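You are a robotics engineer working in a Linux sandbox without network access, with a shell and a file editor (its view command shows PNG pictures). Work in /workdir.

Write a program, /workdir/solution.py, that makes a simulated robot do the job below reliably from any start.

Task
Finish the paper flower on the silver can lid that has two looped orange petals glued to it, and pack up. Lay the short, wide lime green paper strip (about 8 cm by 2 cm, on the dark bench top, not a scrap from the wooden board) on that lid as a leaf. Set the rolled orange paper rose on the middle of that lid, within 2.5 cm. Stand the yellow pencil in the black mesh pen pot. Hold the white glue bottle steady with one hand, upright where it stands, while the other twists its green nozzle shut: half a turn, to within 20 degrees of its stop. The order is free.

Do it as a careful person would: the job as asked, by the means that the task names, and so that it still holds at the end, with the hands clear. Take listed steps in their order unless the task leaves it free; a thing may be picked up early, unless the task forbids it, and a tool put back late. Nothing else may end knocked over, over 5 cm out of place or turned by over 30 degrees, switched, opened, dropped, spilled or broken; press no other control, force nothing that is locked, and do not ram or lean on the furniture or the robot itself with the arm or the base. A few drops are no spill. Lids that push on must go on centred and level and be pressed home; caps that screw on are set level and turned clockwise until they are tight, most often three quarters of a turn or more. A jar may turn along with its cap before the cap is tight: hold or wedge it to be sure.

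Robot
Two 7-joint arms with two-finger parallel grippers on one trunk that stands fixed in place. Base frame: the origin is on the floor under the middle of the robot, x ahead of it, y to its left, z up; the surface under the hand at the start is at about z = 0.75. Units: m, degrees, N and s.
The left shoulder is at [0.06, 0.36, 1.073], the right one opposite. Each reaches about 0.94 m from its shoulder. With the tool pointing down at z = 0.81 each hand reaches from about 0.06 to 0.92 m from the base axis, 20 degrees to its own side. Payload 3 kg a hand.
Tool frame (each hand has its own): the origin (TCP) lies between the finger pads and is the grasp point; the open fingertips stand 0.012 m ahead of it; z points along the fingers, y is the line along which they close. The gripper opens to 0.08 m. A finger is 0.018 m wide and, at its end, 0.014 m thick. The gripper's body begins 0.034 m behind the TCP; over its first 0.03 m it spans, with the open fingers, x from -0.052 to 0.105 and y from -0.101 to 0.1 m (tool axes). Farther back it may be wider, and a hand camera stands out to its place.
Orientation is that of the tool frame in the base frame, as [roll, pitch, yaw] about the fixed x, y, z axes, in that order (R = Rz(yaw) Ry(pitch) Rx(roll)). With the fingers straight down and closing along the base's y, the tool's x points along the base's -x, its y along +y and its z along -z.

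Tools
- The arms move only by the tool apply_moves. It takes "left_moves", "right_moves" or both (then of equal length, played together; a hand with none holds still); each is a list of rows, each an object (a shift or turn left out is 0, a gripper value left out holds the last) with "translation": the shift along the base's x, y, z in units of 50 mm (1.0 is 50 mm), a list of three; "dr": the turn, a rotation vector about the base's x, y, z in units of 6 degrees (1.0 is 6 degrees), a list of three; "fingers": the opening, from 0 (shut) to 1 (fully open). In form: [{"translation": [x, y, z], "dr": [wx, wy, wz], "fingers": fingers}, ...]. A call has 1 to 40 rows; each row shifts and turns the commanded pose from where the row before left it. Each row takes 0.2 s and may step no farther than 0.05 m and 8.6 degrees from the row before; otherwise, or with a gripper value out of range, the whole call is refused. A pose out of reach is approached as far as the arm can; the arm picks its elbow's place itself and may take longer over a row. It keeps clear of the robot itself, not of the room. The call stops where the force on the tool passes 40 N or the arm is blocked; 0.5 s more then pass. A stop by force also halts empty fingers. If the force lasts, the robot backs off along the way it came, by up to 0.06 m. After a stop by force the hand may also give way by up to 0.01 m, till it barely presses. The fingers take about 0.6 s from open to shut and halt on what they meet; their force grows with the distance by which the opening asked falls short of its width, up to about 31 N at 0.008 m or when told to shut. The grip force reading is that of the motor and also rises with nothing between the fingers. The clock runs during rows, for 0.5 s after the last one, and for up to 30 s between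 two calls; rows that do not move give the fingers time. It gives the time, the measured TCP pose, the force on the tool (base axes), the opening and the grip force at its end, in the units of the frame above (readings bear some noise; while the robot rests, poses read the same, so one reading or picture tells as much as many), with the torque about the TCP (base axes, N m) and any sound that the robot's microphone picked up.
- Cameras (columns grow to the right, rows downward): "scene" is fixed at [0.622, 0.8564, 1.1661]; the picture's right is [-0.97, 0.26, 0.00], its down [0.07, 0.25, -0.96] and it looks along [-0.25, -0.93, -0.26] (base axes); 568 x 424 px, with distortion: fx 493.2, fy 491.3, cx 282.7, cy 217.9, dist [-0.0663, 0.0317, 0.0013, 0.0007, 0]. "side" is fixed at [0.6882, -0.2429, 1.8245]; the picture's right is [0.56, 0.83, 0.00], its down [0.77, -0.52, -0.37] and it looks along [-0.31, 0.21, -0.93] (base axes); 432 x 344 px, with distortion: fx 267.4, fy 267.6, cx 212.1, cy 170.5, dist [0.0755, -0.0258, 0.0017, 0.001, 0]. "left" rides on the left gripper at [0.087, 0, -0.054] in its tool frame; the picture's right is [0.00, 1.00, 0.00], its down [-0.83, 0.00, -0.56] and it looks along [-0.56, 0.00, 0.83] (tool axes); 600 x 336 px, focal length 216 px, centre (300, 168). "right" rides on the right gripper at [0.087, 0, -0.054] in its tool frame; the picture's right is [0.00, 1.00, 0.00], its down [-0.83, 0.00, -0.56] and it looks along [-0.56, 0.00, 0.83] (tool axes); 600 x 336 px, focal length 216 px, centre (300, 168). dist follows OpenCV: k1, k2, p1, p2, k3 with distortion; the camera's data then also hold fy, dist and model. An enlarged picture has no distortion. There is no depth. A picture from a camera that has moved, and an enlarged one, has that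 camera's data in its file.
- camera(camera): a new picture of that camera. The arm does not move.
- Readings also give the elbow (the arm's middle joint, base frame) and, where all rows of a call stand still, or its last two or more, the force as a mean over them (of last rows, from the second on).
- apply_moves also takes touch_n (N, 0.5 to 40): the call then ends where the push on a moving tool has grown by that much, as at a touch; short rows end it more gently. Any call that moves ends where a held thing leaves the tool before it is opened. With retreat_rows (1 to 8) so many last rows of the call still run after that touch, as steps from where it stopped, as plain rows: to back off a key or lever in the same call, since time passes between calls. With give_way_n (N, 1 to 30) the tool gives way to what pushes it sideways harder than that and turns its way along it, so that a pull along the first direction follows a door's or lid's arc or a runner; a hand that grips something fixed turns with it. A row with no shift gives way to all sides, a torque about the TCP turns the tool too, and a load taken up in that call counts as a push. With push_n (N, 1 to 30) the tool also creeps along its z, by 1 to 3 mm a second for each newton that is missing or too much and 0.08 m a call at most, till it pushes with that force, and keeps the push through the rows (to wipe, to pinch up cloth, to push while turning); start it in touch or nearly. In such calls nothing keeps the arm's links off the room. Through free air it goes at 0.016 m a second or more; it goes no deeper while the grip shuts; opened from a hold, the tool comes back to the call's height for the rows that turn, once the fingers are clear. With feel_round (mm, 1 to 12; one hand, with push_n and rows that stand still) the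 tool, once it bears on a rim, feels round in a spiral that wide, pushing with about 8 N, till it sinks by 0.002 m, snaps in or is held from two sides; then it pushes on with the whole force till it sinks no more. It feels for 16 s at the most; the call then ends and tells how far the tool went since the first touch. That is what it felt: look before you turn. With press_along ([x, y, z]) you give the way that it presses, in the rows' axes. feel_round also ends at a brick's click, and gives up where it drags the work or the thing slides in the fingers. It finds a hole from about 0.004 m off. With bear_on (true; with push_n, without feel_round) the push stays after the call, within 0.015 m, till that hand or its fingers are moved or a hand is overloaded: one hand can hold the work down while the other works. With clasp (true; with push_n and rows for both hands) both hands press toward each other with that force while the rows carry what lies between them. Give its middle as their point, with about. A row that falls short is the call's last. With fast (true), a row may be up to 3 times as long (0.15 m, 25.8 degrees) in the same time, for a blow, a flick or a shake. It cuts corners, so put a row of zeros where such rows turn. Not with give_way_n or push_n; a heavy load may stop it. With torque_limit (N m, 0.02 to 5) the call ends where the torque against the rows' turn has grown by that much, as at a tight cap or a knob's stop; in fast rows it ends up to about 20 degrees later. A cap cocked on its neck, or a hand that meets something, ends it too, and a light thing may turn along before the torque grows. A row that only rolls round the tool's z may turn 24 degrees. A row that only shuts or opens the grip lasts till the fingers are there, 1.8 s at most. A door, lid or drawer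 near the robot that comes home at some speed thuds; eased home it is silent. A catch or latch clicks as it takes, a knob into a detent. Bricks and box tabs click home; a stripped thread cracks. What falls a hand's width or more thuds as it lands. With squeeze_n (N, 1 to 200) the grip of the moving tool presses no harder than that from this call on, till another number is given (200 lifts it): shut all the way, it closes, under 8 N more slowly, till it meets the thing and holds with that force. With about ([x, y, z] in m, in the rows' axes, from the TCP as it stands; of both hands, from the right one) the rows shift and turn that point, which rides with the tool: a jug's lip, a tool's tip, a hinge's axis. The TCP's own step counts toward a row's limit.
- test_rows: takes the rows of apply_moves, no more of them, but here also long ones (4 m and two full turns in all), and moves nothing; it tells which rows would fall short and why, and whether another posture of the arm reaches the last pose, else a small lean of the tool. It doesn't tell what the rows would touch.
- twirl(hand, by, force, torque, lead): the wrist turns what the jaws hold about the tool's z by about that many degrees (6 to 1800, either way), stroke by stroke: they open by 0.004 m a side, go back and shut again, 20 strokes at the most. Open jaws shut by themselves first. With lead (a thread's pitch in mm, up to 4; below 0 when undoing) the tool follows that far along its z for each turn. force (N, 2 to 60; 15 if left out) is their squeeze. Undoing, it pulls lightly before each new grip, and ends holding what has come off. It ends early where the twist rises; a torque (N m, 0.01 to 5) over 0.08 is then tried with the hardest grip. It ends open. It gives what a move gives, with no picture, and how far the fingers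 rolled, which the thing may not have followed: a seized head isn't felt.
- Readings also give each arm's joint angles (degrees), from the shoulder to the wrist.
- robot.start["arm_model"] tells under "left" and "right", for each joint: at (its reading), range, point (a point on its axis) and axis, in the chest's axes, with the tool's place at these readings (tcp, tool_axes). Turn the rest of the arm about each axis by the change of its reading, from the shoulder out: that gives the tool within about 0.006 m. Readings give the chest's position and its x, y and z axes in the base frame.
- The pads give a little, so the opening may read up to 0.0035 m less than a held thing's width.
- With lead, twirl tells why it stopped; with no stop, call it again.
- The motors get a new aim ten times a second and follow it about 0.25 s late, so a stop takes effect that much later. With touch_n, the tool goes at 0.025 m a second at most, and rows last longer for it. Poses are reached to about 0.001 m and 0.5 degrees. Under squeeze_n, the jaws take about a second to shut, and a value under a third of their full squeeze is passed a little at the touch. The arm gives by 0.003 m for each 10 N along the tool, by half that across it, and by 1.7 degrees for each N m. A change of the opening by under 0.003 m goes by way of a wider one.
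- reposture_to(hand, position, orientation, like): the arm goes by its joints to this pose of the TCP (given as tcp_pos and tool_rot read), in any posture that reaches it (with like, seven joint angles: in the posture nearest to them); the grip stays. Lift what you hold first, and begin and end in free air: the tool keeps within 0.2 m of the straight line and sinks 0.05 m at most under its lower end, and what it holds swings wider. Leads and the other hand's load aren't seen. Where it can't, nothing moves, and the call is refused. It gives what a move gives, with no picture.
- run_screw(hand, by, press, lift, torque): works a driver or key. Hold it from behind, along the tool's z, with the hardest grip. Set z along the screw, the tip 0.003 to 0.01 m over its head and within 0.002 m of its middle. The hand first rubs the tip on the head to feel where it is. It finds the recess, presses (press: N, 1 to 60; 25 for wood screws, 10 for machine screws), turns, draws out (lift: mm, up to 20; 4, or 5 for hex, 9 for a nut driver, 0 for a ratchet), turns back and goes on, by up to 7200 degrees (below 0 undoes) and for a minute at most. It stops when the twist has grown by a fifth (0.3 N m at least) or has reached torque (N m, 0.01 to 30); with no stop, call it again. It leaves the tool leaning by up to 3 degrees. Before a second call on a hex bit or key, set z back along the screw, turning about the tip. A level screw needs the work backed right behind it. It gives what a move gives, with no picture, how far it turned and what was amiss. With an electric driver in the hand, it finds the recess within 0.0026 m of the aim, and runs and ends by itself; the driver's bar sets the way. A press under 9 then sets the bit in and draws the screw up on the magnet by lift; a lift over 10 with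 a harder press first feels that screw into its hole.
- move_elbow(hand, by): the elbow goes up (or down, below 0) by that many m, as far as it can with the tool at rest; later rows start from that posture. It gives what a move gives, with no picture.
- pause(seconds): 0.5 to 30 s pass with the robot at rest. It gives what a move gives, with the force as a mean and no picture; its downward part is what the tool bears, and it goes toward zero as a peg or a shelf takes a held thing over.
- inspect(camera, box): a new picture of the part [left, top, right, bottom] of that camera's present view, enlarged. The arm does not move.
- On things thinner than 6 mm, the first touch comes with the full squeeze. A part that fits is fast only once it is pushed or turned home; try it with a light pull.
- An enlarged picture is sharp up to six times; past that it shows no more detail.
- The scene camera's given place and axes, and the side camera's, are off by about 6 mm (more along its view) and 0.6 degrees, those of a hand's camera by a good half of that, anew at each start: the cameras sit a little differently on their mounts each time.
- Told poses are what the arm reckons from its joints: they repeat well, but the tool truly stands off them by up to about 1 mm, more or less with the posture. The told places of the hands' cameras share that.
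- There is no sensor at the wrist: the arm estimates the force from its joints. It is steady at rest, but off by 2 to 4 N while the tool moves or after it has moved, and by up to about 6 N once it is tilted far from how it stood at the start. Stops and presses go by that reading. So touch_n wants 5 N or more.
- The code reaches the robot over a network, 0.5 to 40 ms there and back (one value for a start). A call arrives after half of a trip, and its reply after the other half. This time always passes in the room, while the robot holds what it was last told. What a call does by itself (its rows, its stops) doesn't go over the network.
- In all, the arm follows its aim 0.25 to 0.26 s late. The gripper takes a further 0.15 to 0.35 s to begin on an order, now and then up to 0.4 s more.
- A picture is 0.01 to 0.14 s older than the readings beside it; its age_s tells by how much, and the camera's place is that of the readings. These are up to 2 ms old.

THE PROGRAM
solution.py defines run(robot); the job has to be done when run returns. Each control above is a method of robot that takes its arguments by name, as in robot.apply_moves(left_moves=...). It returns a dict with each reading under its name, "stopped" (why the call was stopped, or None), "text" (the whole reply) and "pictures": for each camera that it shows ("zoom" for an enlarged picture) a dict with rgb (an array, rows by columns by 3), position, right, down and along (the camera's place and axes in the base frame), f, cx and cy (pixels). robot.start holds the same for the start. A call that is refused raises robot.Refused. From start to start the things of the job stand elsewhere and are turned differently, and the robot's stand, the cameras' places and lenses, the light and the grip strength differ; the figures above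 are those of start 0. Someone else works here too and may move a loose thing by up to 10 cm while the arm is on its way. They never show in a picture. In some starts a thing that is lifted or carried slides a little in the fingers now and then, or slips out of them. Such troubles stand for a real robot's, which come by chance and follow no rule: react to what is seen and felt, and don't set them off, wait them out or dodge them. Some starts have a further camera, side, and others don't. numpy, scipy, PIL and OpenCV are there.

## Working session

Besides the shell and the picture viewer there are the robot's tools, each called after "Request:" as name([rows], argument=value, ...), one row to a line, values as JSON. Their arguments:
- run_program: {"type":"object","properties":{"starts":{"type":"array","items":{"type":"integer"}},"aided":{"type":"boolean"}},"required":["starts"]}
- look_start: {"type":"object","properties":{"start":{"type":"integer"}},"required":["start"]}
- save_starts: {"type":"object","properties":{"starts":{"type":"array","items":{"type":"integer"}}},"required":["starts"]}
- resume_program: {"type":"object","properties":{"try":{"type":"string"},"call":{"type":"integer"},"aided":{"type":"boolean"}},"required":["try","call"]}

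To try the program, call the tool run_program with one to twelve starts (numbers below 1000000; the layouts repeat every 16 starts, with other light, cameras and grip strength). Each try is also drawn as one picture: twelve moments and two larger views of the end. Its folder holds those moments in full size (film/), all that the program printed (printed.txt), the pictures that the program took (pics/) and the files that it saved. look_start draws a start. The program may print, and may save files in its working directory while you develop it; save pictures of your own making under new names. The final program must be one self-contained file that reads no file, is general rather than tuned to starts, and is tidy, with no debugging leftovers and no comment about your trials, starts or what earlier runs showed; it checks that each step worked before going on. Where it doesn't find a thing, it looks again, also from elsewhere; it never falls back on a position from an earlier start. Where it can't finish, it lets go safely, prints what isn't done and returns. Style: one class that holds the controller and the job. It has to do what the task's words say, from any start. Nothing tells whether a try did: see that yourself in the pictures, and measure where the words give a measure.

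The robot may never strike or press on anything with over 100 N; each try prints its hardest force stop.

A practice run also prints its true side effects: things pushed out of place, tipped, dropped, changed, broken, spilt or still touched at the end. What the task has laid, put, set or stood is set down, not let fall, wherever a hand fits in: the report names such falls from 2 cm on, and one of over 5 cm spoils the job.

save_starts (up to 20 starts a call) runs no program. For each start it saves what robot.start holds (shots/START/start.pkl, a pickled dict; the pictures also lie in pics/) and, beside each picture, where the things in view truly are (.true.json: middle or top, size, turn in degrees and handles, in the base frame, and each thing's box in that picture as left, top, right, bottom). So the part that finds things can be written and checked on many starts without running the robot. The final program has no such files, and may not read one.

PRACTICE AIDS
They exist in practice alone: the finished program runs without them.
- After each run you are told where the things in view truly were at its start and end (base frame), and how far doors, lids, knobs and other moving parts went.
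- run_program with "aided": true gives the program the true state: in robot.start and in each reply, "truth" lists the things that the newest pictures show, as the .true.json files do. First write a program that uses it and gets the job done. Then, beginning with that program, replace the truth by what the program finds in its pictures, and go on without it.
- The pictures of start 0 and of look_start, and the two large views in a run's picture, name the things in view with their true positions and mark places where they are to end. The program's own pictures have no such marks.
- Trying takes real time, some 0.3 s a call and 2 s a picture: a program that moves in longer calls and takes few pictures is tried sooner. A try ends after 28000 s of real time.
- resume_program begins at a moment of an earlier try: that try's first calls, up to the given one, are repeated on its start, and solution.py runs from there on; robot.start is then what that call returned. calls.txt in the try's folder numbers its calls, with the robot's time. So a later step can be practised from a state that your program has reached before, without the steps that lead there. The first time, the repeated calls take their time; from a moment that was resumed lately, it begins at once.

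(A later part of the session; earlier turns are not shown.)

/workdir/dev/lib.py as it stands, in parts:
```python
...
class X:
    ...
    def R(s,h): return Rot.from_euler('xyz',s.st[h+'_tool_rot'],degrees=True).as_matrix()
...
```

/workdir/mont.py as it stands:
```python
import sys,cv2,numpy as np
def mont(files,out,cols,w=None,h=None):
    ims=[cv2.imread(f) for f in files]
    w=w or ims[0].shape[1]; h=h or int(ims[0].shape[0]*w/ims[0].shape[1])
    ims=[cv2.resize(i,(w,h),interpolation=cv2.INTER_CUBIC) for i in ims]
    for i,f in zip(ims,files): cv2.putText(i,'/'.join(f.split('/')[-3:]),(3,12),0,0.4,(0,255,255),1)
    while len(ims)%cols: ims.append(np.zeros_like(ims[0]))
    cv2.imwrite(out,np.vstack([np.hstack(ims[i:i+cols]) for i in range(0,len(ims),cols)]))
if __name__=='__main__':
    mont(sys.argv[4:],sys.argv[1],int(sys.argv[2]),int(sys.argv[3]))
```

Request:
run_program(starts=[19,20,24,30,31,17], aided=true)

```text
start 19: the program ran to its end; ended at 40 s after 24 calls; force stops 0; side effects: none; picture: runs/009_start19/film.png
truly, at the start (base frame, m): paper strip middle [0.43, -0.2, 0.75], its own corners [[0.389, -0.189, 0.75], [0.388, -0.209, 0.75], [0.471, -0.211, 0.75], [0.472, -0.192, 0.75]], 100% lying open; can lid with two petals middle [0.709, -0.119, 0.791], turned -90.0 degrees; paper rose middle [0.652, 0.076, 0.801], turned -97.0 degrees; pencil middle [0.46, -0.064, 0.753], turned 117.0 degrees; pen pot middle [0.255, 0.073, 0.799], turned -28.0 degrees; glue bottle middle [0.234, -0.074, 0.808], turned -73.0 degrees; glue nozzle middle [0.234, -0.074, 0.879], turned to 180.0 degrees (shut 0.0, open 180.0); tassel stand middle [0.722, 0.167, 0.838], turned -90.0 degrees; glue gun switch middle [0.621,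 0.445, 0.907], slid to 0.0 (shut 0.0, open 0.012); paper scrap middle [0.674, 0.2, 0.79], its own corners [[0.664, 0.206, 0.79], [0.669, 0.194, 0.79], [0.679, 0.186, 0.79], [0.683, 0.212, 0.79]], 100% lying open; paper scrap middle [0.692, 0.175, 0.79], its own corners [[0.684, 0.211, 0.79], [0.673, 0.141, 0.79], [0.698, 0.133, 0.79], [0.714, 0.217, 0.79]], 100% lying open; paper basket middle [0.822, 0.148, 0.832], turned -110.0 degrees; hot glue stick middle [0.581, 0.438, 0.884], slid to 0.0 (shut 0.0, open 0.044); paper scrap middle [0.768, 0.206, 0.79], its own corners [[0.763, 0.226, 0.79], [0.76, 0.191, 0.79], [0.773, 0.18, 0.79], [0.778, 0.228, 0.79]], 100% lying open; paper scrap middle [0.813, 0.213, 0.79], its own corners [[0.78, 0.229, 0.79], [0.775, 0.183, 0.79], [0.85, 0.2, 0.79], [0.848, 0.238, 0.79]], 100% lying open; glue bottle collar middle [0.234, -0.074, 0.861], turned -73.0 degrees
truly, at the end (base frame, m): paper strip middle [0.43, -0.2, 0.75], its own corners [[0.389, -0.189, 0.75], [0.388, -0.209, 0.75], [0.471, -0.211, 0.75], [0.472, -0.192, 0.75]], 100% lying open; can lid with two petals middle [0.709, -0.119, 0.791], turned -90.0 degrees; paper rose middle [0.652, 0.076, 0.801], turned -97.0 degrees; pencil middle [0.46, -0.064, 0.753], turned 117.0 degrees; pen pot middle [0.255, 0.073, 0.799], turned -28.0 degrees; glue bottle middle [0.234, -0.074, 0.808], turned -73.0 degrees; glue nozzle middle [0.234, -0.074, 0.879], turned to 180.0 degrees (shut 0.0, open 180.0); hot glue stick middle [0.581, 0.438, 0.884], slid to 0.0 (shut 0.0, open 0.044); water bowl middle [0.34, 0.61, 0.778], turned -90.0 degrees; glue gun middle [0.671, 0.454, 0.838], turned 10.0 degrees; glue gun trigger middle [0.666, 0.453, 0.849], slid to -0.0 (shut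 0.0, open 0.01)
truly, parts that move: glue nozzle turns from 0 (shut) to 180 (open) degrees: 180 at the start, 180 to 180 on the way, 180 at the end; glue gun switch slides from 0 (shut) to 12 (open) mm: 0 at the start, 0 to 0 on the way, 0 at the end; hot glue stick slides from 0 (shut) to 44 (open) mm: 0 at the start, 0 to 0 on the way, 0 at the end; glue gun trigger slides from 0 (shut) to 10 (open) mm: -0 at the start, -0 to -0 on the way, -0 at the end

start 20: the program ran to its end; ended at 36 s after 24 calls; force stops 0; side effects: none; picture: runs/009_start20/film.png
truly, at the start (base frame, m): paper strip middle [0.429, -0.2, 0.75], its own corners [[0.387, -0.194, 0.75], [0.389, -0.213, 0.75], [0.471, -0.207, 0.75], [0.47, -0.188, 0.75]], 100% lying open; can lid with two petals middle [0.71, -0.119, 0.791], turned -90.0 degrees; paper rose middle [0.685, 0.063, 0.801], turned 128.0 degrees; pencil middle [0.294, -0.046, 0.753], turned -160.0 degrees; pen pot middle [0.459, 0.274, 0.799], turned -68.0 degrees; glue bottle middle [0.446, -0.226, 0.808], turned -118.0 degrees; glue nozzle middle [0.446, -0.226, 0.879], turned to 180.0 degrees (shut 0.0, open 180.0); glue bottle collar middle [0.446, -0.226, 0.861], turned -118.0 degrees; tassel stand middle [0.722, 0.167, 0.838], turned -90.0 degrees; paper scrap middle [0.692, 0.175, 0.79], its own corners [[0.684, 0.211, 0.79], [0.673, 0.141, 0.79], [0.698, 0.133, 0.79], [0.714, 0.217, 0.79]], 100% lying open; paper scrap middle [0.674, 0.2, 0.79], its own corners [[0.664, 0.207, 0.79], [0.669, 0.194, 0.79], [0.679, 0.186, 0.79], [0.683, 0.212, 0.79]], 100% lying open; paper basket middle [0.822, 0.148, 0.832], turned -110.0 degrees; long thin paper offcut middle [0.783, 0.023, 0.79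], its own corners [[0.747, 0.115, 0.79], [0.814, -0.071, 0.79], [0.818, -0.07, 0.79], [0.751, 0.117, 0.79]], 100% lying open; paper scrap middle [0.78, -0.004, 0.79], its own corners [[0.765, 0.005, 0.79], [0.773, -0.009, 0.79], [0.792, -0.016, 0.79], [0.791, 0.003, 0.79]], 100% lying open; paper scrap middle [0.772, -0.023, 0.79], its own corners [[0.747, 0.011, 0.79], [0.788, -0.063, 0.79], [0.798, -0.056, 0.79], [0.756, 0.017, 0.79]], 100% lying open; paper petal middle [0.744, -0.094, 0.801], its own corners [[0.725, -0.094, 0.792], [0.734, -0.111, 0.793], [0.762, -0.094, 0.804], [0.753, -0.078, 0.804]], 100% lying open
truly, at the end (base frame, m): paper strip middle [0.429, -0.2, 0.75], its own corners [[0.387, -0.194, 0.75], [0.389, -0.213, 0.75], [0.471, -0.207, 0.75], [0.47, -0.188, 0.75]], 100% lying open; can lid with two petals middle [0.71, -0.119, 0.791], turned -90.0 degrees; paper rose middle [0.685, 0.063, 0.801], turned 128.0 degrees; pencil middle [0.294, -0.046, 0.753], turned -160.0 degrees; pen pot middle [0.459, 0.274, 0.799], turned -68.0 degrees; glue bottle middle [0.446, -0.226, 0.808], turned -118.0 degrees; glue nozzle middle [0.446, -0.226, 0.879], turned to 180.0 degrees (shut 0.0, open 180.0); hot glue stick middle [0.581, 0.438, 0.884], slid to 0.0 (shut 0.0, open 0.044); glue bottle collar middle [0.446, -0.226, 0.861], turned -118.0 degrees; water bowl middle [0.34, 0.61, 0.778], turned -90.0 degrees; glue gun middle [0.671, 0.454, 0.838], turned 10.0 degrees; glue gun trigger middle [0.666, 0.453, 0.849], slid to -0.0 (shut 0.0, open 0.01)
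truly, parts that move: glue nozzle turns from 0 (shut) to 180 (open) degrees: 180 at the start, 180 to 180 on the way, 180 at the end; hot glue stick slides from 0 (shut) to 44 (open) mm: 0 at the start, 0 to 0 on the way, 0 at the end; glue gun switch slides from 0 (shut) to 12 (open) mm: 0 at the start, 0 to 0 on the way, 0 at the end; glue gun trigger slides from 0 (shut) to 10 (open) mm: -0 at the start, -0 to -0 on the way, -0 at the end

start 24: the program ran to its end; ended at 38 s after 24 calls; force stops 0; side effects: none; picture: runs/009_start24/film.png
truly, at the start (base frame, m): paper strip middle [0.43, -0.15, 0.75], its own corners [[0.389, -0.139, 0.75], [0.388, -0.159, 0.75], [0.471, -0.161, 0.75], [0.472, -0.142, 0.75]], 100% lying open; can lid with two petals middle [0.709, -0.069, 0.791], turned -90.0 degrees; paper rose middle [0.693, 0.087, 0.801], turned 75.0 degrees; pencil middle [0.336, 0.06, 0.753], turned 138.0 degrees; pen pot middle [0.428, 0.304, 0.799], turned 82.0 degrees; glue bottle middle [0.582, 0.056, 0.808], turned 43.0 degrees; glue nozzle middle [0.582, 0.056, 0.879], turned to 180.0 degrees (shut 0.0, open 180.0); glue gun switch middle [0.621, 0.495, 0.907], slid to 0.0 (shut 0.0, open 0.012); hot glue stick middle [0.581, 0.488, 0.884], slid to 0.0 (shut 0.0, open 0.044); glue bottle collar middle [0.582, 0.056, 0.861], turned 43.0 degrees; glue gun middle [0.671, 0.504, 0.838], turned 10.0 degrees; glue gun trigger middle [0.666, 0.503, 0.849], slid to -0.0 (shut 0.0, open 0.01)
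truly, at the end (base frame, m): paper strip middle [0.43, -0.15, 0.75], its own corners [[0.389, -0.139, 0.75], [0.388, -0.159, 0.75], [0.471, -0.161, 0.75], [0.472, -0.142, 0.75]], 100% lying open; can lid with two petals middle [0.709, -0.069, 0.791], turned -90.0 degrees; paper rose middle [0.693, 0.087, 0.801], turned 75.0 degrees; pencil middle [0.336, 0.06, 0.753], turned 138.0 degrees; pen pot middle [0.428, 0.304, 0.799], turned 82.0 degrees; glue bottle middle [0.582, 0.056, 0.808], turned 43.0 degrees; glue nozzle middle [0.582, 0.056, 0.879], turned to 180.0 degrees (shut 0.0, open 180.0); hot glue stick middle [0.581, 0.488, 0.884], slid to 0.0 (shut 0.0, open 0.044); glue gun switch middle [0.621, 0.495, 0.907], slid to 0.0 (shut 0.0, open 0.012); glue gun middle [0.671, 0.504, 0.838], turned 10.0 degrees; water bowl middle [0.34, 0.66, 0.778], turned -90.0 degrees
truly, parts that move: glue nozzle turns from 0 (shut) to 180 (open) degrees: 180 at the start, 180 to 180 on the way, 180 at the end; glue gun switch slides from 0 (shut) to 12 (open) mm: 0 at the start, 0 to 0 on the way, 0 at the end; hot glue stick slides from 0 (shut) to 44 (open) mm: 0 at the start, 0 to 0 on the way, 0 at the end; glue gun trigger slides from 0 (shut) to 10 (open) mm: -0 at the start, -0 to -0 on the way, -0 at the end

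start 30: the program ran to its end; ended at 40 s after 24 calls; force stops 0; side effects: none; picture: runs/009_start30/film.png
truly, at the start (base frame, m): paper strip middle [0.48, -0.25, 0.75], its own corners [[0.439, -0.239, 0.75], [0.438, -0.259, 0.75], [0.521, -0.261, 0.75], [0.522, -0.242, 0.75]], 100% lying open; can lid with two petals middle [0.759, -0.169, 0.791], turned -90.0 degrees; paper rose middle [0.719, -0.031, 0.801], turned -35.0 degrees; pencil middle [0.399, -0.009, 0.753], turned -101.0 degrees; pen pot middle [0.313, 0.184, 0.799], turned 64.0 degrees; glue bottle middle [0.616, 0.039, 0.808], turned -78.0 degrees; glue nozzle middle [0.616, 0.039, 0.879], turned to 180.0 degrees (shut 0.0, open 180.0); glue gun switch middle [0.671, 0.395, 0.907], slid to 0.0 (shut 0.0, open 0.012); hot glue stick middle [0.631, 0.388, 0.884], slid to 0.0 (shut 0.0, open 0.044); glue gun middle [0.721, 0.403, 0.838], turned 10.0 degrees; glue gun trigger middle [0.716, 0.403, 0.849], slid to -0.0 (shut 0.0, open 0.01); glue bottle collar middle [0.616, 0.039, 0.861], turned -78.0 degrees
truly, at the end (base frame, m): paper strip middle [0.48, -0.25, 0.75], its own corners [[0.439, -0.239, 0.75], [0.438, -0.259, 0.75], [0.521, -0.261, 0.75], [0.522, -0.242, 0.75]], 100% lying open; can lid with two petals middle [0.759, -0.169, 0.791], turned -90.0 degrees; paper rose middle [0.719, -0.031, 0.801], turned -35.0 degrees; pencil middle [0.399, -0.009, 0.753], turned -101.0 degrees; pen pot middle [0.313, 0.184, 0.799], turned 64.0 degrees; glue bottle middle [0.616, 0.039, 0.808], turned -78.0 degrees; glue nozzle middle [0.616, 0.039, 0.879], turned to 180.0 degrees (shut 0.0, open 180.0); hot glue stick middle [0.631, 0.388, 0.884], slid to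 0.0 (shut 0.0, open 0.044); water bowl middle [0.39, 0.56, 0.778], turned -90.0 degrees
truly, parts that move: glue nozzle turns from 0 (shut) to 180 (open) degrees: 180 at the start, 180 to 180 on the way, 180 at the end; glue gun switch slides from 0 (shut) to 12 (open) mm: 0 at the start, 0 to 0 on the way, 0 at the end; hot glue stick slides from 0 (shut) to 44 (open) mm: 0 at the start, 0 to 0 on the way, 0 at the end; glue gun trigger slides from 0 (shut) to 10 (open) mm: -0 at the start, -0 to -0 on the way, -0 at the end

start 31: the program ran to its end; ended at 39 s after 24 calls; force stops 0; side effects: none; picture: runs/009_start31/film.png
truly, at the start (base frame, m): paper strip middle [0.43, -0.2, 0.75], its own corners [[0.389, -0.189, 0.75], [0.388, -0.209, 0.75], [0.471, -0.211, 0.75], [0.472, -0.192, 0.75]], 100% lying open; can lid with two petals middle [0.709, -0.119, 0.791], turned -90.0 degrees; paper rose middle [0.697, 0.071, 0.801], turned -166.0 degrees; pencil middle [0.259, -0.052, 0.753], turned 139.0 degrees; pen pot middle [0.392, -0.069, 0.799], turned 90.0 degrees; glue bottle middle [0.45, 0.021, 0.808], turned 122.0 degrees; glue nozzle middle [0.45, 0.021, 0.879], turned to 180.0 degrees (shut 0.0, open 180.0); glue gun switch middle [0.621, 0.445, 0.907], slid to 0.0 (shut 0.0, open 0.012); hot glue stick middle [0.581, 0.438, 0.884], slid to 0.0 (shut 0.0, open 0.044); glue bottle collar middle [0.45, 0.021, 0.861], turned 122.0 degrees; tassel stand middle [0.722, 0.167, 0.838], turned -90.0 degrees; paper scrap middle [0.674, 0.2, 0.79], its own corners [[0.664, 0.206, 0.79], [0.669, 0.194, 0.79], [0.679, 0.186, 0.79], [0.683, 0.212, 0.79]], 100% lying open; ruler middle [0.735, -0.204, 0.791], turned -121.0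 degrees; paper scrap middle [0.692, 0.175, 0.79], its own corners [[0.684, 0.211, 0.79], [0.673, 0.141, 0.79], [0.698, 0.133, 0.79], [0.714, 0.217, 0.79]], 100% lying open; paper sheet middle [0.62, -0.22, 0.751], its own corners [[0.59, -0.108, 0.75], [0.567, -0.329, 0.751], [0.654, -0.335, 0.751], [0.671, -0.109, 0.75]], 100% lying open; paper strip middle [0.757, -0.23, 0.792], its own corners [[0.715, -0.221, 0.792], [0.715, -0.241, 0.792], [0.798, -0.238, 0.793], [0.798, -0.218, 0.792]], 100% lying open
truly, at the end (base frame, m): paper strip middle [0.43, -0.2, 0.75], its own corners [[0.389, -0.189, 0.75], [0.388, -0.209, 0.75], [0.471, -0.211, 0.75], [0.472, -0.192, 0.75]], 100% lying open; can lid with two petals middle [0.709, -0.119, 0.791], turned -90.0 degrees; paper rose middle [0.697, 0.071, 0.801], turned -166.0 degrees; pencil middle [0.259, -0.052, 0.753], turned 139.0 degrees; pen pot middle [0.392, -0.069, 0.799], turned 90.0 degrees; glue bottle middle [0.45, 0.021, 0.808], turned 122.0 degrees; glue nozzle middle [0.45, 0.021, 0.879], turned to 180.0 degrees (shut 0.0, open 180.0); hot glue stick middle [0.581, 0.438, 0.884], slid to 0.0 (shut 0.0, open 0.044); water bowl middle [0.34, 0.61, 0.778], turned -90.0 degrees; glue gun middle [0.671, 0.454, 0.838], turned 10.0 degrees; glue gun trigger middle [0.666, 0.453, 0.849], slid to -0.0 (shut 0.0, open 0.01)
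truly, parts that move: glue nozzle turns from 0 (shut) to 180 (open) degrees: 180 at the start, 180 to 180 on the way, 180 at the end; glue gun switch slides from 0 (shut) to 12 (open) mm: 0 at the start, 0 to 0 on the way, 0 at the end; hot glue stick slides from 0 (shut) to 44 (open) mm: 0 at the start, 0 to 0 on the way, 0 at the end; glue gun trigger slides from 0 (shut) to 10 (open) mm: -0 at the start, -0 to -0 on the way, -0 at the end

start 17: the program ran to its end; ended at 37 s after 24 calls; force stops 0; side effects: none; picture: runs/009_start17/film.png
truly, at the start (base frame, m): paper strip middle [0.43, -0.15, 0.75], its own corners [[0.389, -0.139, 0.75], [0.388, -0.158, 0.75], [0.471, -0.161, 0.75], [0.472, -0.142, 0.75]], 100% lying open; can lid with two petals middle [0.71, -0.069, 0.791], turned -90.0 degrees; paper rose middle [0.658, 0.1, 0.801], turned 75.0 degrees; pencil middle [0.45, 0.176, 0.753], turned 3.0 degrees; pen pot middle [0.251, 0.227, 0.799], turned 166.0 degrees; glue bottle middle [0.347, 0.111, 0.808], turned 52.0 degrees; glue nozzle middle [0.347, 0.111, 0.879], turned to 180.0 degrees (shut 0.0, open 180.0); glue gun switch middle [0.62, 0.495, 0.907], slid to 0.0 (shut 0.0, open 0.012); hot glue stick middle [0.581, 0.488, 0.884], slid to 0.0 (shut 0.0, open 0.044); glue gun middle [0.671, 0.504, 0.838], turned 10.0 degrees; glue gun trigger middle [0.666, 0.503, 0.849], slid to -0.0 (shut 0.0, open 0.01)
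truly, at the end (base frame, m): paper strip middle [0.43, -0.15, 0.75], its own corners [[0.389, -0.139, 0.75], [0.388, -0.158, 0.75], [0.471, -0.161, 0.75], [0.472, -0.142, 0.75]], 100% lying open; can lid with two petals middle [0.71, -0.069, 0.791], turned -90.0 degrees; paper rose middle [0.658, 0.1, 0.801], turned 75.0 degrees; pencil middle [0.45, 0.176, 0.753], turned 3.0 degrees; pen pot middle [0.251, 0.227, 0.799], turned 166.0 degrees; glue bottle middle [0.347, 0.111, 0.808], turned 52.0 degrees; glue nozzle middle [0.347, 0.111, 0.879], turned to 180.0 degrees (shut 0.0, open 180.0); hot glue stick middle [0.581, 0.488, 0.884], slid to 0.0 (shut 0.0, open 0.044); glue gun switch middle [0.62, 0.495, 0.907], slid to 0.0 (shut 0.0, open 0.012); glue gun middle [0.671, 0.504, 0.838], turned 10.0 degrees; glue gun trigger middle [0.666, 0.503, 0.849], slid to -0.0 (shut 0.0, open 0.01); glue bottle collar middle [0.347, 0.111, 0.861], turned 52.0 degrees
truly, parts that move: glue nozzle turns from 0 (shut) to 180 (open) degrees: 180 at the start, 180 to 180 on the way, 180 at the end; glue gun switch slides from 0 (shut) to 12 (open) mm: 0 at the start, 0 to 0 on the way, 0 at the end; hot glue stick slides from 0 (shut) to 44 (open) mm: 0 at the start, 0 to 0 on the way, 0 at the end; glue gun trigger slides from 0 (shut) to 10 (open) mm: -0 at the start, -0 to -0 on the way, -0 at the end
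```

```bash
cd /workdir; ls runs/*/data.pkl; R=$(ls -d runs/*start24); rm /tmp/a.png; python3 mont.py /tmp/a.png 3 600 $(ls $R/pics/*.png | grep -v /000_)
```

```text
runs/009_start17/data.pkl
runs/009_start19/data.pkl
runs/009_start20/data.pkl
runs/009_start24/data.pkl
runs/009_start30/data.pkl
runs/009_start31/data.pkl
```

View /tmp/a.png

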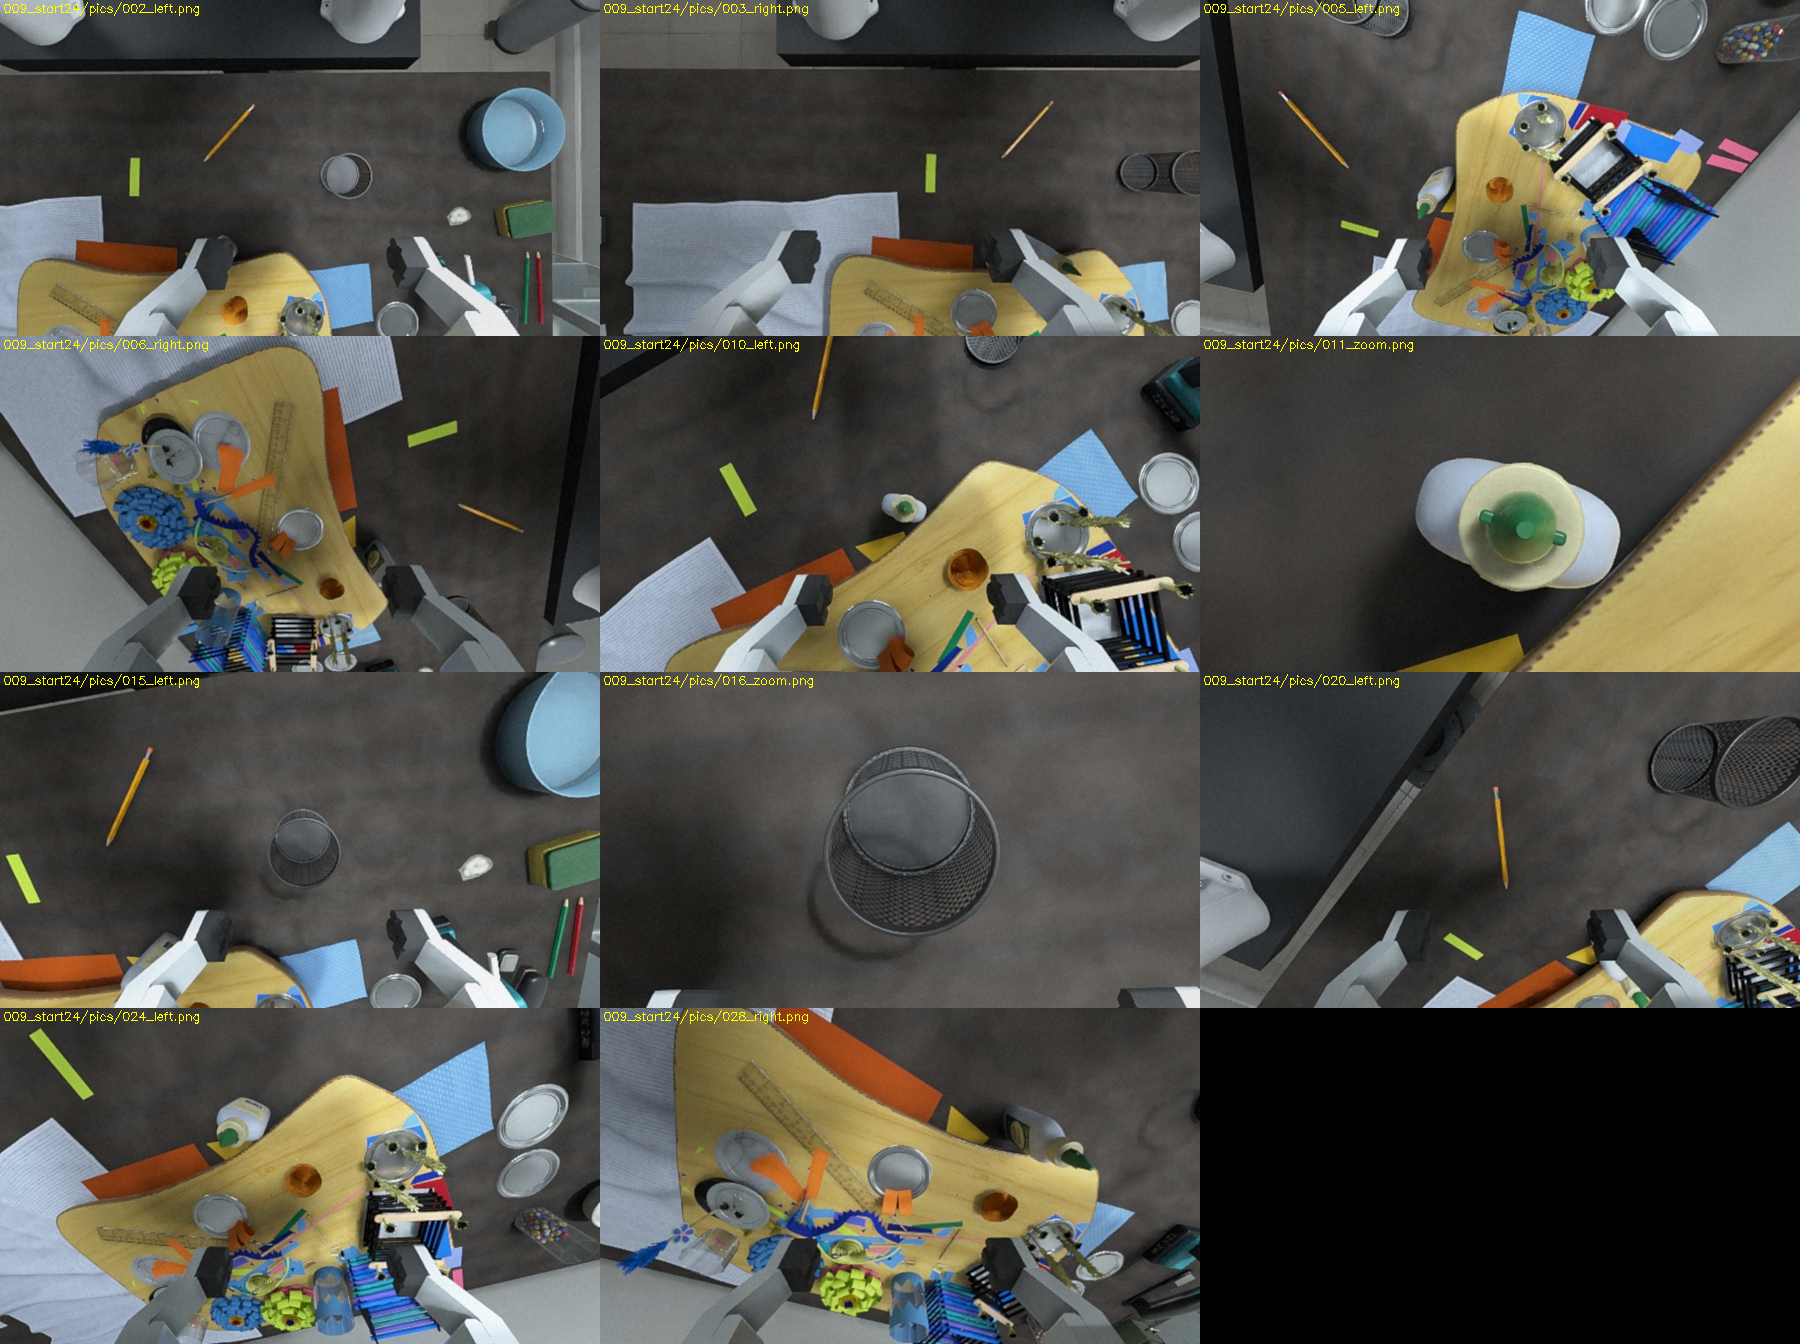

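```bash
cd /workdir; cat > dev/t2.py <<'E'
import pickle,cv2,numpy as np
D=pickle.load(open('runs/009_start24/data.pkl','rb'))
v=[v for v in D['views'] if v['tag']=='pencil'][0]; print(v['hand'],v['f'],v['gap'])
im=v['rgb'][...,::-1]; S=7
out=[]
for x0 in (375,):
    c=cv2.resize(im[220:336,x0:x0+150],None,fx=S,fy=S,interpolation=cv2.INTER_CUBIC).copy()
    for u in range(380,525,10): cv2.putText(c,str(u),(int((u-x0+.5)*S)-12,12),0,.4,(0,255,255)); 
    for w in range(230,336,10):
        cv2.putText(c,str(w),(0,int((w-220+.5)*S)+4),0,.4,(0,255,255))
        for u in range(380,525,10): cv2.circle(c,(int((u-x0+.5)*S),int((w-220+.5)*S)),1,(0,0,255),-1)
    out.append(c)
cv2.imwrite('/tmp/a.png',np.hstack(out))
E
python3 dev/t2.py
```

```text
left 215.8 0.0799
```

View /tmp/a.png

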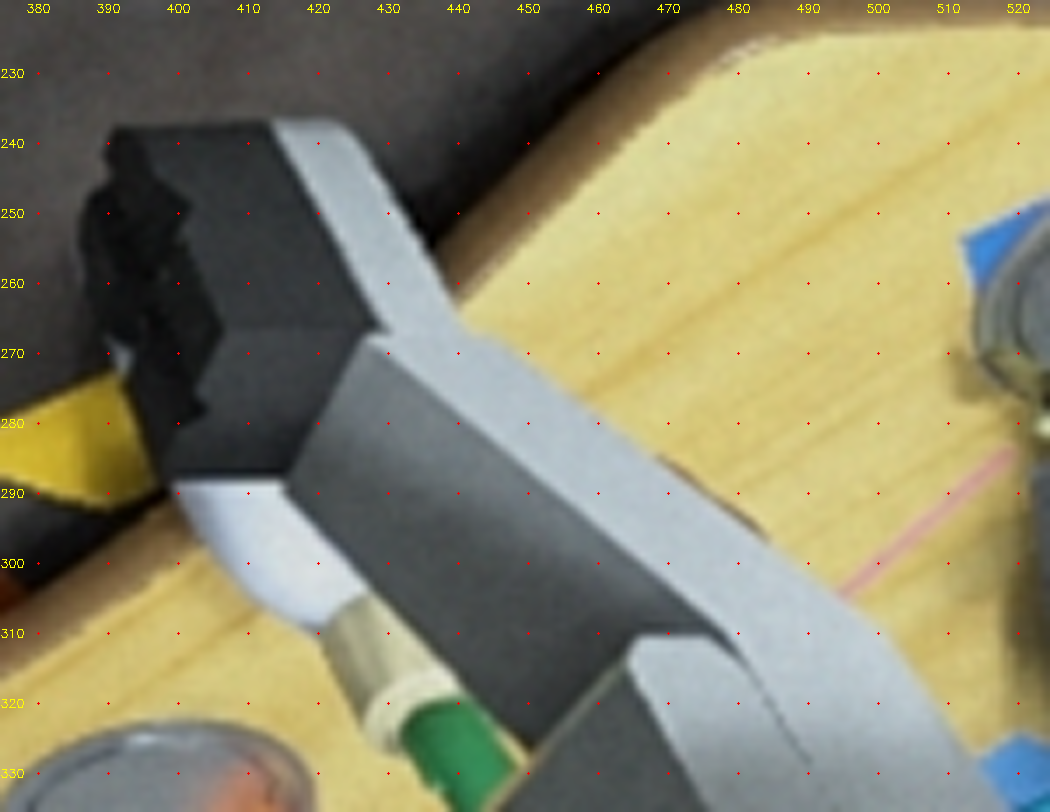

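Request:
save_starts(starts=[100,101,102,103,104,105,106,107,108,109,110,111,112,113,114,115,116,117,118,119])

```text
shots/100: start.pkl, pics/000_scene.true.json, pics/000_right.true.json, pics/000_left.true.json, pics/000_side.true.json
shots/101: start.pkl, pics/000_scene.true.json, pics/000_right.true.json, pics/000_left.true.json, pics/000_side.true.json
shots/102: start.pkl, pics/000_scene.true.json, pics/000_right.true.json, pics/000_left.true.json, pics/000_side.true.json
shots/103: start.pkl, pics/000_scene.true.json, pics/000_right.true.json, pics/000_left.true.json, pics/000_side.true.json
shots/104: start.pkl, pics/000_scene.true.json, pics/000_right.true.json, pics/000_left.true.json, pics/000_side.true.json
shots/105: start.pkl, pics/000_scene.true.json, pics/000_right.true.json, pics/000_left.true.json, pics/000_side.true.json
shots/106: start.pkl, pics/000_scene.true.json, pics/000_right.true.json, pics/000_left.true.json, pics/000_side.true.json
shots/107: start.pkl, pics/000_scene.true.json, pics/000_right.true.json, pics/000_left.true.json, pics/000_side.true.json
shots/108: start.pkl, pics/000_scene.true.json, pics/000_right.true.json, pics/000_left.true.json, pics/000_side.true.json
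shots/109: start.pkl, pics/000_scene.true.json, pics/000_right.true.json, pics/000_left.true.json, pics/000_side.true.json
shots/110: start.pkl, pics/000_scene.true.json, pics/000_right.true.json, pics/000_left.true.json, pics/000_side.true.json
shots/111: start.pkl, pics/000_scene.true.json, pics/000_right.true.json, pics/000_left.true.json, pics/000_side.true.json
shots/112: start.pkl, pics/000_scene.true.json, pics/000_right.true.json, pics/000_left.true.json, pics/000_side.true.json
shots/113: start.pkl, pics/000_scene.true.json, pics/000_right.true.json, pics/000_left.true.json, pics/000_side.true.json
shots/114: start.pkl, pics/000_scene.true.json, pics/000_right.true.json, pics/000_left.true.json, pics/000_side.true.json
shots/115: start.pkl, pics/000_scene.true.json, pics/000_right.true.json, pics/000_left.true.json, pics/000_side.true.json
shots/116: start.pkl, pics/000_scene.true.json, pics/000_right.true.json, pics/000_left.true.json, pics/000_side.true.json
shots/117: start.pkl, pics/000_scene.true.json, pics/000_right.true.json, pics/000_left.true.json, pics/000_side.true.json
shots/118: start.pkl, pics/000_scene.true.json, pics/000_right.true.json, pics/000_left.true.json, pics/000_side.true.json
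shots/119: start.pkl, pics/000_scene.true.json, pics/000_right.true.json, pics/000_left.true.json, pics/000_side.true.json
```

```bash
cd /workdir; cat > dev/t3.py <<'E'
exec(open('dev/lib.py').read())
import pickle,glob
from scipy import ndimage as ni
from scipy.optimize import least_squares
V=[]
for f in sorted(glob.glob('shots/*/start.pkl'))+sorted(glob.glob('runs/009*/data.pkl')):
    st=pickle.load(open(f,'rb')); st=st.get('start',st)
    for h in('left','right'):
        p=st['pictures'][h]; R=Rot.from_euler('xyz',st[h+'_tool_rot'],degrees=True).as_matrix()
        V.append(dict(g=p['rgb'].astype(np.float32).mean(2),c=R.T@(p['position']-st[h+'_tcp_pos']),M=np.array([p['right'],p['down'],p['along']])@R,f=p['f'],name=f+h))
print(np.mean([v['c'] for v in V],0),np.std([v['c'] for v in V],0),np.mean([v['M'] for v in V],0),set(v['f'] for v in V))
c0=np.mean([v['c'] for v in V],0); M=np.mean([v['M'] for v in V],0); f=215.8
def bp(u,v,x):
    d=M.T@[(u+.5-300)/f,(v+.5-168)/f,1]; return c0+d*(x-c0[0])/d[0]
px=[((414,239),(427.5,264),.009),((430,270),(474,306.5),.009),((422,236.7),(415,236.7),.009),((475,310.3),(467,310.3),.0105),((464.7,315),(470,325),.0105)]
E=np.array([[bp(*a,x),bp(*b,x)] for a,b,x in px])
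def pts(E):
    A=[];B=[];S=[]
    for k,(a,b) in enumerate(E):
        n=[8,8,4,4,4][k]
        for m in(1,-1):
            for t in np.linspace(0,1,n): A.append((a+(b-a)*t)*[1,m,1]); B.append((b-a)*[1,m,1]); S.append(m)
    return np.array(A),np.array(B),np.array(S)
def pr(P,o):
    d=(P-c0-o[...,None,:])@M.T; return d[...,:2]/d[...,2:]*f+[299.5,167.5]
def normals(A,B,S):
    t=pr(A+B*.01,np.zeros(3))-pr(A,np.zeros(3)); t/=np.linalg.norm(t,axis=1)[:,None]; return np.c_[t[:,1],-t[:,0]]*S[:,None]
def fit(v,E):
    A,B,S=pts(E); N=normals(A,B,S); o=np.zeros(3)
    for step,r,sg in((.001,9,1.5),(.0003,4,.8),(.0001,3,.6)):
        g=cv2.GaussianBlur(np.log(v['g']+10),(0,0),sg)
        G=np.stack(np.meshgrid(*[np.arange(-r,r+1)*step]*3),-1).reshape(-1,3)+o
        uv=pr(A,G); s=lambda q: ni.map_coordinates(g,[q[...,1],q[...,0]],order=1,mode='nearest')
        sc=np.clip(s(uv+N*sg)-s(uv-N*sg),-.1,1).mean(1); o=G[sc.argmax()]
    off=np.arange(-3,3.01,.1); q=pr(A,o)[None]+off[:,None,None]*N
    gr=s(q+N*.7)-s(q-N*.7)
    return o,sc.max(),pr(A,o)+off[gr.argmax(0)][:,None]*N,gr.max(0),N
for it in range(3):
    F=[fit(v,E) for v in V]; O=np.array([x[0] for x in F]); print('mean',O.mean(0),'std',O.std(0),'score',np.percentile([x[1] for x in F],[0,10,50]))
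    meas=np.array([x[2] for x in F]); W=np.array([np.clip(x[3],0,.3) for x in F]); N=F[0][4]; n=len(V)
    def res(x):
        E2=E.copy(); E2[:,:,1:]+=x[:20].reshape(5,2,2); O2=O+x[20:].reshape(n,3)
        return np.r_[(((pr(pts(E2)[0],O2)-meas)*N).sum(-1)*W/.3).ravel(),O2.mean(0)*1e5,x[:20]*100]
    r=least_squares(res,np.zeros(20+3*n),loss='soft_l1',f_scale=.5,x_scale=1e-3,max_nfev=15); E[:,:,1:]+=r.x[:20].reshape(5,2,2); print('rms',np.sqrt(np.mean(r.fun**2)))
print((E-[0,.04,0]).round(4).tolist()); print(np.abs(O).max(0))
E
time python3 dev/t3.py
```

```text
[ 0.0866  0.0001 -0.0542] [0.0005 0.0006 0.0004] [[-0.      1.     -0.    ]
 [-0.827  -0.     -0.5621]
 [-0.5621  0.      0.8271]] {215.8}
mean [ 0.0005 -0.0002 -0.0003] std [0.0027 0.0019 0.0037] score [0.1467 0.2008 0.2373]
rms 0.5874670139793283
mean [-0.     -0.0002 -0.0001] std [0.0027 0.0018 0.0035] score [0.1633 0.2088 0.2605]
rms 0.6489925575065062
mean [-0.     -0.0003 -0.    ] std [0.0027 0.0019 0.0035] score [0.1584 0.203  0.2609]
rms 0.7188860358068073
[[[0.009, 0.0091, 0.0027], [0.009, 0.0089, -0.0087]], [[0.009, 0.0096, -0.0092], [0.009, 0.0204, -0.0259]], [[0.009, 0.0105, 0.0093], [0.009, 0.0117, 0.0091]], [[0.0105, 0.0159, -0.0233], [0.0105, 0.0137, -0.0233]], [[0.0105, 0.0112, -0.0257], [0.0105, 0.0112, -0.0262]]]
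[0.0074 0.0052 0.0077]
real	0m26.861s
user	0m34.730s
sys	0m0.886s
```

```bash
cd /workdir; python3 - <<'E'
s=open('dev/t3.py').read()
s=s.replace("E2=E.copy(); E2[:,:,1:]+=x[:20].reshape(5,2,2); O2=O+x[20:].reshape(n,3)","E2=E+mv(x); O2=O+x[20:].reshape(n,3)")
s=s.replace("E[:,:,1:]+=r.x[:20].reshape(5,2,2);","E=E+mv(r.x);")
s=s.replace("    def res(x):","    nn=np.cross(E[:,1]-E[:,0],[1,0,0]); nn/=np.linalg.norm(nn,axis=1)[:,None]; mv=lambda x: x[:10].reshape(5,2,1)*nn[:,None]\n    def res(x):")
s+='''
R=r.fun[:meas[...,0].size].reshape(n,-1); print(np.median(R,0).round(1)); print(np.median(np.abs(R),0).round(1)); print(np.median(W,0).round(2))
out=[]
for i in np.argsort([x[1] for x in F])[[0,1,2,40]]:
    im=cv2.cvtColor(cv2.resize(V[i]['g'].astype(np.uint8)[215:,80:520],None,fx=3,fy=3,interpolation=cv2.INTER_CUBIC),cv2.COLOR_GRAY2BGR)
    for u,v in pr(pts(E)[0],O[i]): cv2.circle(im,(int((u+.5-80)*3),int((v+.5-215)*3)),1,(0,0,255),-1)
    out.append(im)
cv2.imwrite('/tmp/a.png',np.vstack(out))
'''
open('dev/t3.py','w').write(s)
E
python3 dev/t3.py | tail -14
```

```text
mean [ 0.0005 -0.0002 -0.0003] std [0.0027 0.0019 0.0037] score [0.1467 0.2008 0.2373]
rms 0.5902382844827179
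mean [-0.     -0.0002  0.0001] std [0.0027 0.0019 0.0035] score [0.1529 0.221  0.2774]
rms 0.6767742938613153
mean [-0.     -0.0003  0.    ] std [0.0027 0.0018 0.0035] score [0.1558 0.2202 0.2842]
rms 0.699322771748796
[[[0.009, 0.009, 0.0053], [0.009, 0.0091, -0.0062]], [[0.009, 0.0092, -0.0087], [0.009, 0.0174, -0.0212]], [[0.009, 0.0134, 0.0088], [0.009, 0.0103, 0.0091]], [[0.0105, 0.0159, -0.0235], [0.0105, 0.0133, -0.0234]], [[0.0105, 0.0115, -0.0243], [0.0105, 0.0112, -0.027]]]
[0.0073 0.0052 0.0086]
[ 0.   0.  -0.  -0.  -0.1 -0.1 -0.1  1.   0.1  0.  -0.  -0.  -0.  -0.1 -0.1  2.   0.   0.  -0.  -0.  -0.  -0.  -0.1  0.   0.   0.   0.   0.   0.   0.   0.1  0.1 -0.1  0.1  0.  -0.1 -0.2 -0.3 -0.3
  0.   0.   0.2  0.1  0.1 -0.2 -0.  -0.1 -0.1  0.   0.1 -0.  -0.  -0.3  0.1 -0.  -0.1]
[0.1 0.1 0.1 0.1 0.1 0.1 0.1 1.  0.2 0.1 0.1 0.1 0.1 0.1 0.1 2.  0.1 0.1 0.  0.1 0.1 0.1 0.2 0.2 0.1 0.1 0.1 0.1 0.1 0.1 0.1 0.3 0.4 0.4 0.4 0.4 0.3 0.4 0.5 0.3 0.4 0.4 0.4 0.3 0.4 0.5 0.5 0.5 0.4
 0.1 0.1 0.1 0.4 0.2 0.1 0.2]
[0.3  0.3  0.3  0.3  0.3  0.3  0.3  0.3  0.3  0.3  0.3  0.3  0.3  0.3  0.3  0.3  0.16 0.13 0.13 0.13 0.14 0.13 0.18 0.3  0.11 0.11 0.13 0.16 0.16 0.17 0.23 0.3  0.3  0.3  0.3  0.3  0.08 0.09 0.08
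 0.07 0.3  0.3  0.3  0.3  0.3  0.3  0.3  0.3  0.15 0.08 0.06 0.06 0.2  0.14 0.13 0.14]
```

View /tmp/a.png

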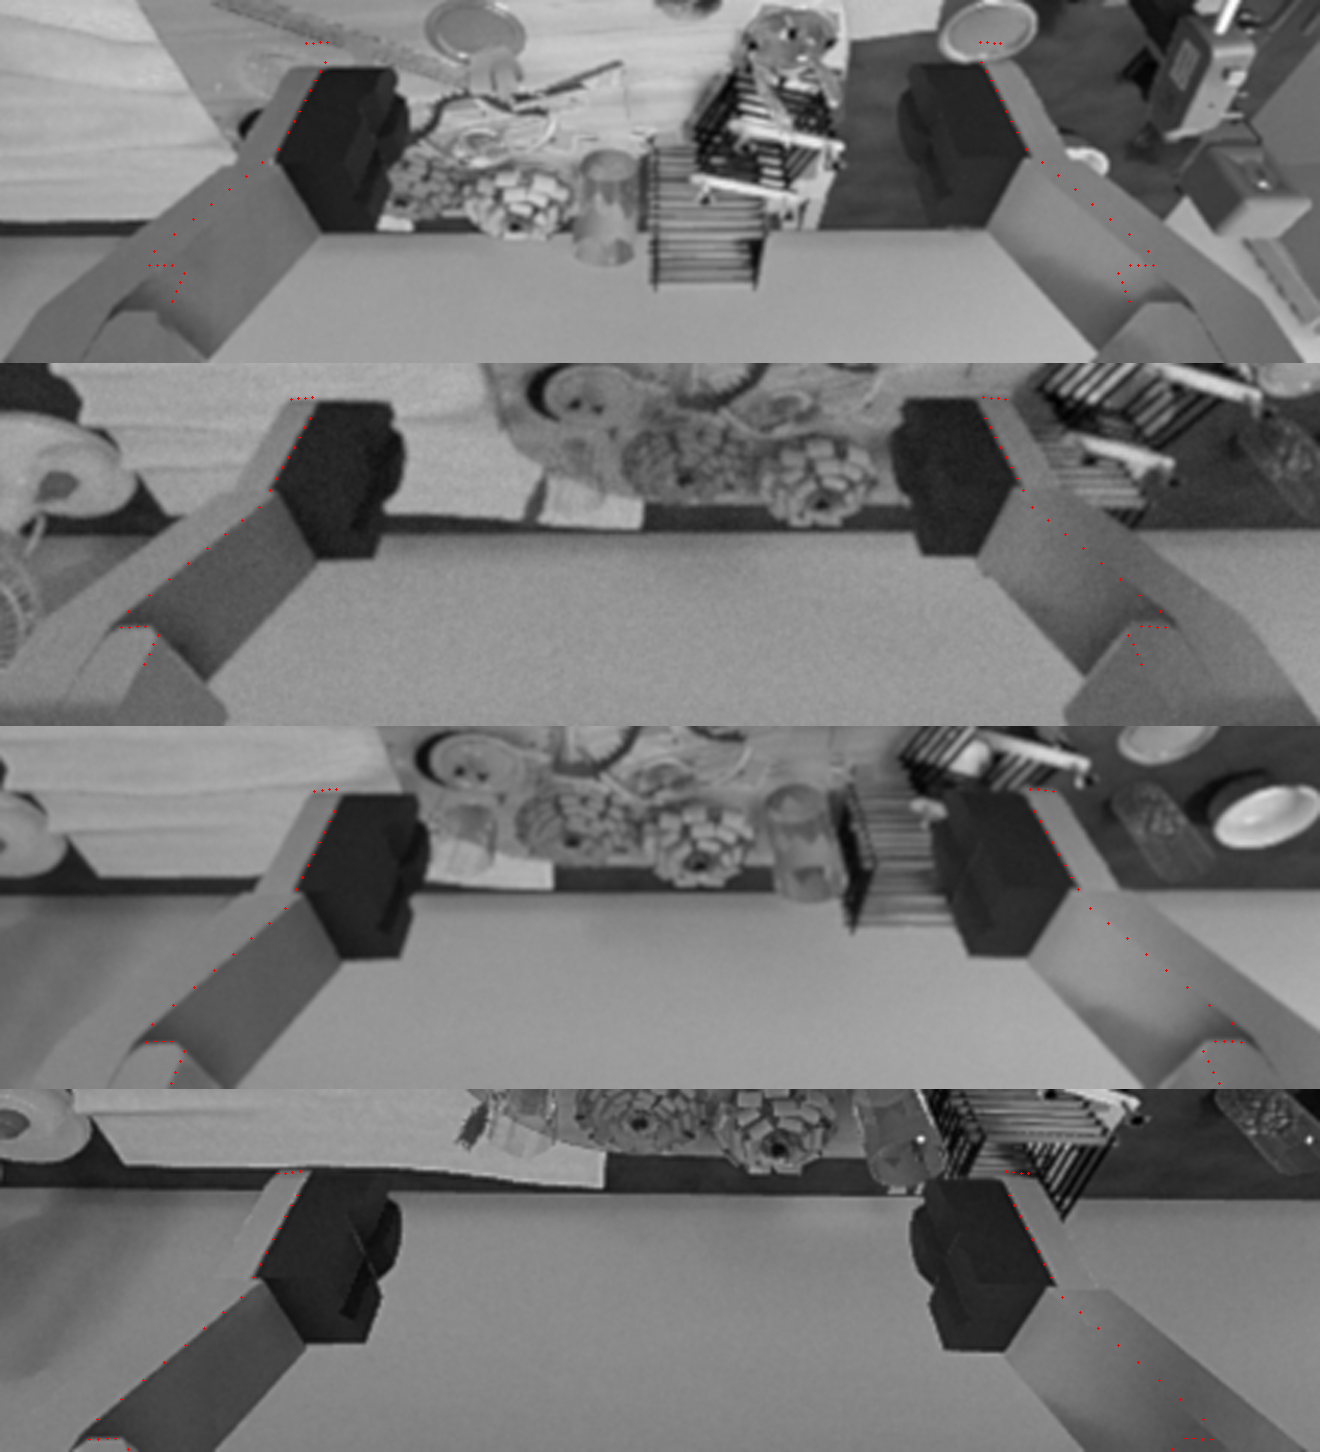

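```bash
cd /workdir; python3 - <<'E'
s=open('dev/t3.py').read()
s=s.replace("px=[((414,239),(427.5,264),.009),((430,270),(474,306.5),.009),((422,236.7),(415,236.7),.009),((475,310.3),(467,310.3),.0105),((464.7,315),(470,325),.0105)]",
"px=[((414.5,240),(426.3,261.5),.009),((425.5,270),(416.5,286),.009),((398,237.6),(411,237.3),.009),((413,288.2),(402,288.2),-.009),((422,236.7),(416,236.7),.009)]")
s=s.replace("E=np.array([[bp(*a,x),bp(*b,x)] for a,b,x in px])","E=np.array([[bp(*a,x),bp(*b,x)] for a,b,x in px]); E[1,0]=bp(425.5,270,.0075); E[1,1]=bp(416.5,286,-.007)")
s=s.replace("n=[8,8,4,4,4][k]","n=[6,6,4,4,2][k]")
s=s.replace("nn=np.cross(E[:,1]-E[:,0],[1,0,0]);","nn=np.cross(E[:,1]-E[:,0],[1,0,0]); nn[1]=[0,1,0];")
s=s.replace("-.1,1)","-.1,.6)").replace("((.001,9,1.5)","((.001,11,1.5)")
open('dev/t3.py','w').write(s)
E
python3 dev/t3.py | tail -13
```

```text
mean [ 0.0003 -0.0002 -0.002 ] std [0.0027 0.0019 0.0036] score [0.2422 0.286  0.3243]
rms 0.6710680475751146
mean [ 0.0002 -0.0002 -0.0002] std [0.0027 0.0018 0.0035] score [0.331  0.3725 0.4568]
rms 0.7100158413168238
mean [ 0.0001 -0.0002  0.    ] std [0.0027 0.0018 0.0035] score [0.3341 0.3751 0.4538]
rms 0.6937479219797266
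[[[0.009, 0.009, 0.0048], [0.009, 0.0091, -0.0052]], [[0.0075, 0.0066, -0.0078], [-0.007, 0.0079, -0.0064]], [[0.009, 0.0026, 0.0086], [0.009, 0.0084, 0.0085]], [[-0.009, 0.0092, -0.0054], [-0.009, 0.0044, -0.006]], [[0.009, 0.0133, 0.0088], [0.009, 0.0107, 0.0089]]]
[0.0074 0.0051 0.0088]
[ 0.  -0.1  0.  -0.  -0.  -0.   0.   0.  -0.   0.   0.   0.1  0.   0.  -0.1 -0.   0.   0.  -0.  -0.  -0.   0.   0.   0.  -0.1 -0.2 -0.3  0.1  0.2  0.1  0.1  0.1  0.5 -0.7 -0.1  0.3  0.5 -0.7 -0.2
  0.3 -0.   0.  -0.2 -0.3]
[0.2 0.2 0.1 0.2 0.2 0.2 0.2 0.2 0.2 0.2 0.2 0.3 0.2 0.2 0.2 0.1 0.1 0.2 0.2 0.2 0.2 0.2 0.2 0.2 0.3 0.3 0.4 0.3 0.5 0.4 0.4 0.4 0.6 0.7 0.4 0.4 0.5 0.7 0.5 0.4 0.5 0.4 0.4 0.5]
[0.3  0.3  0.3  0.3  0.3  0.3  0.3  0.3  0.3  0.3  0.3  0.3  0.3  0.3  0.3  0.3  0.3  0.3  0.3  0.3  0.3  0.3  0.3  0.3  0.3  0.3  0.3  0.3  0.3  0.3  0.3  0.3  0.3  0.3  0.3  0.3  0.3  0.3  0.3
 0.3  0.3  0.3  0.08 0.1 ]
```

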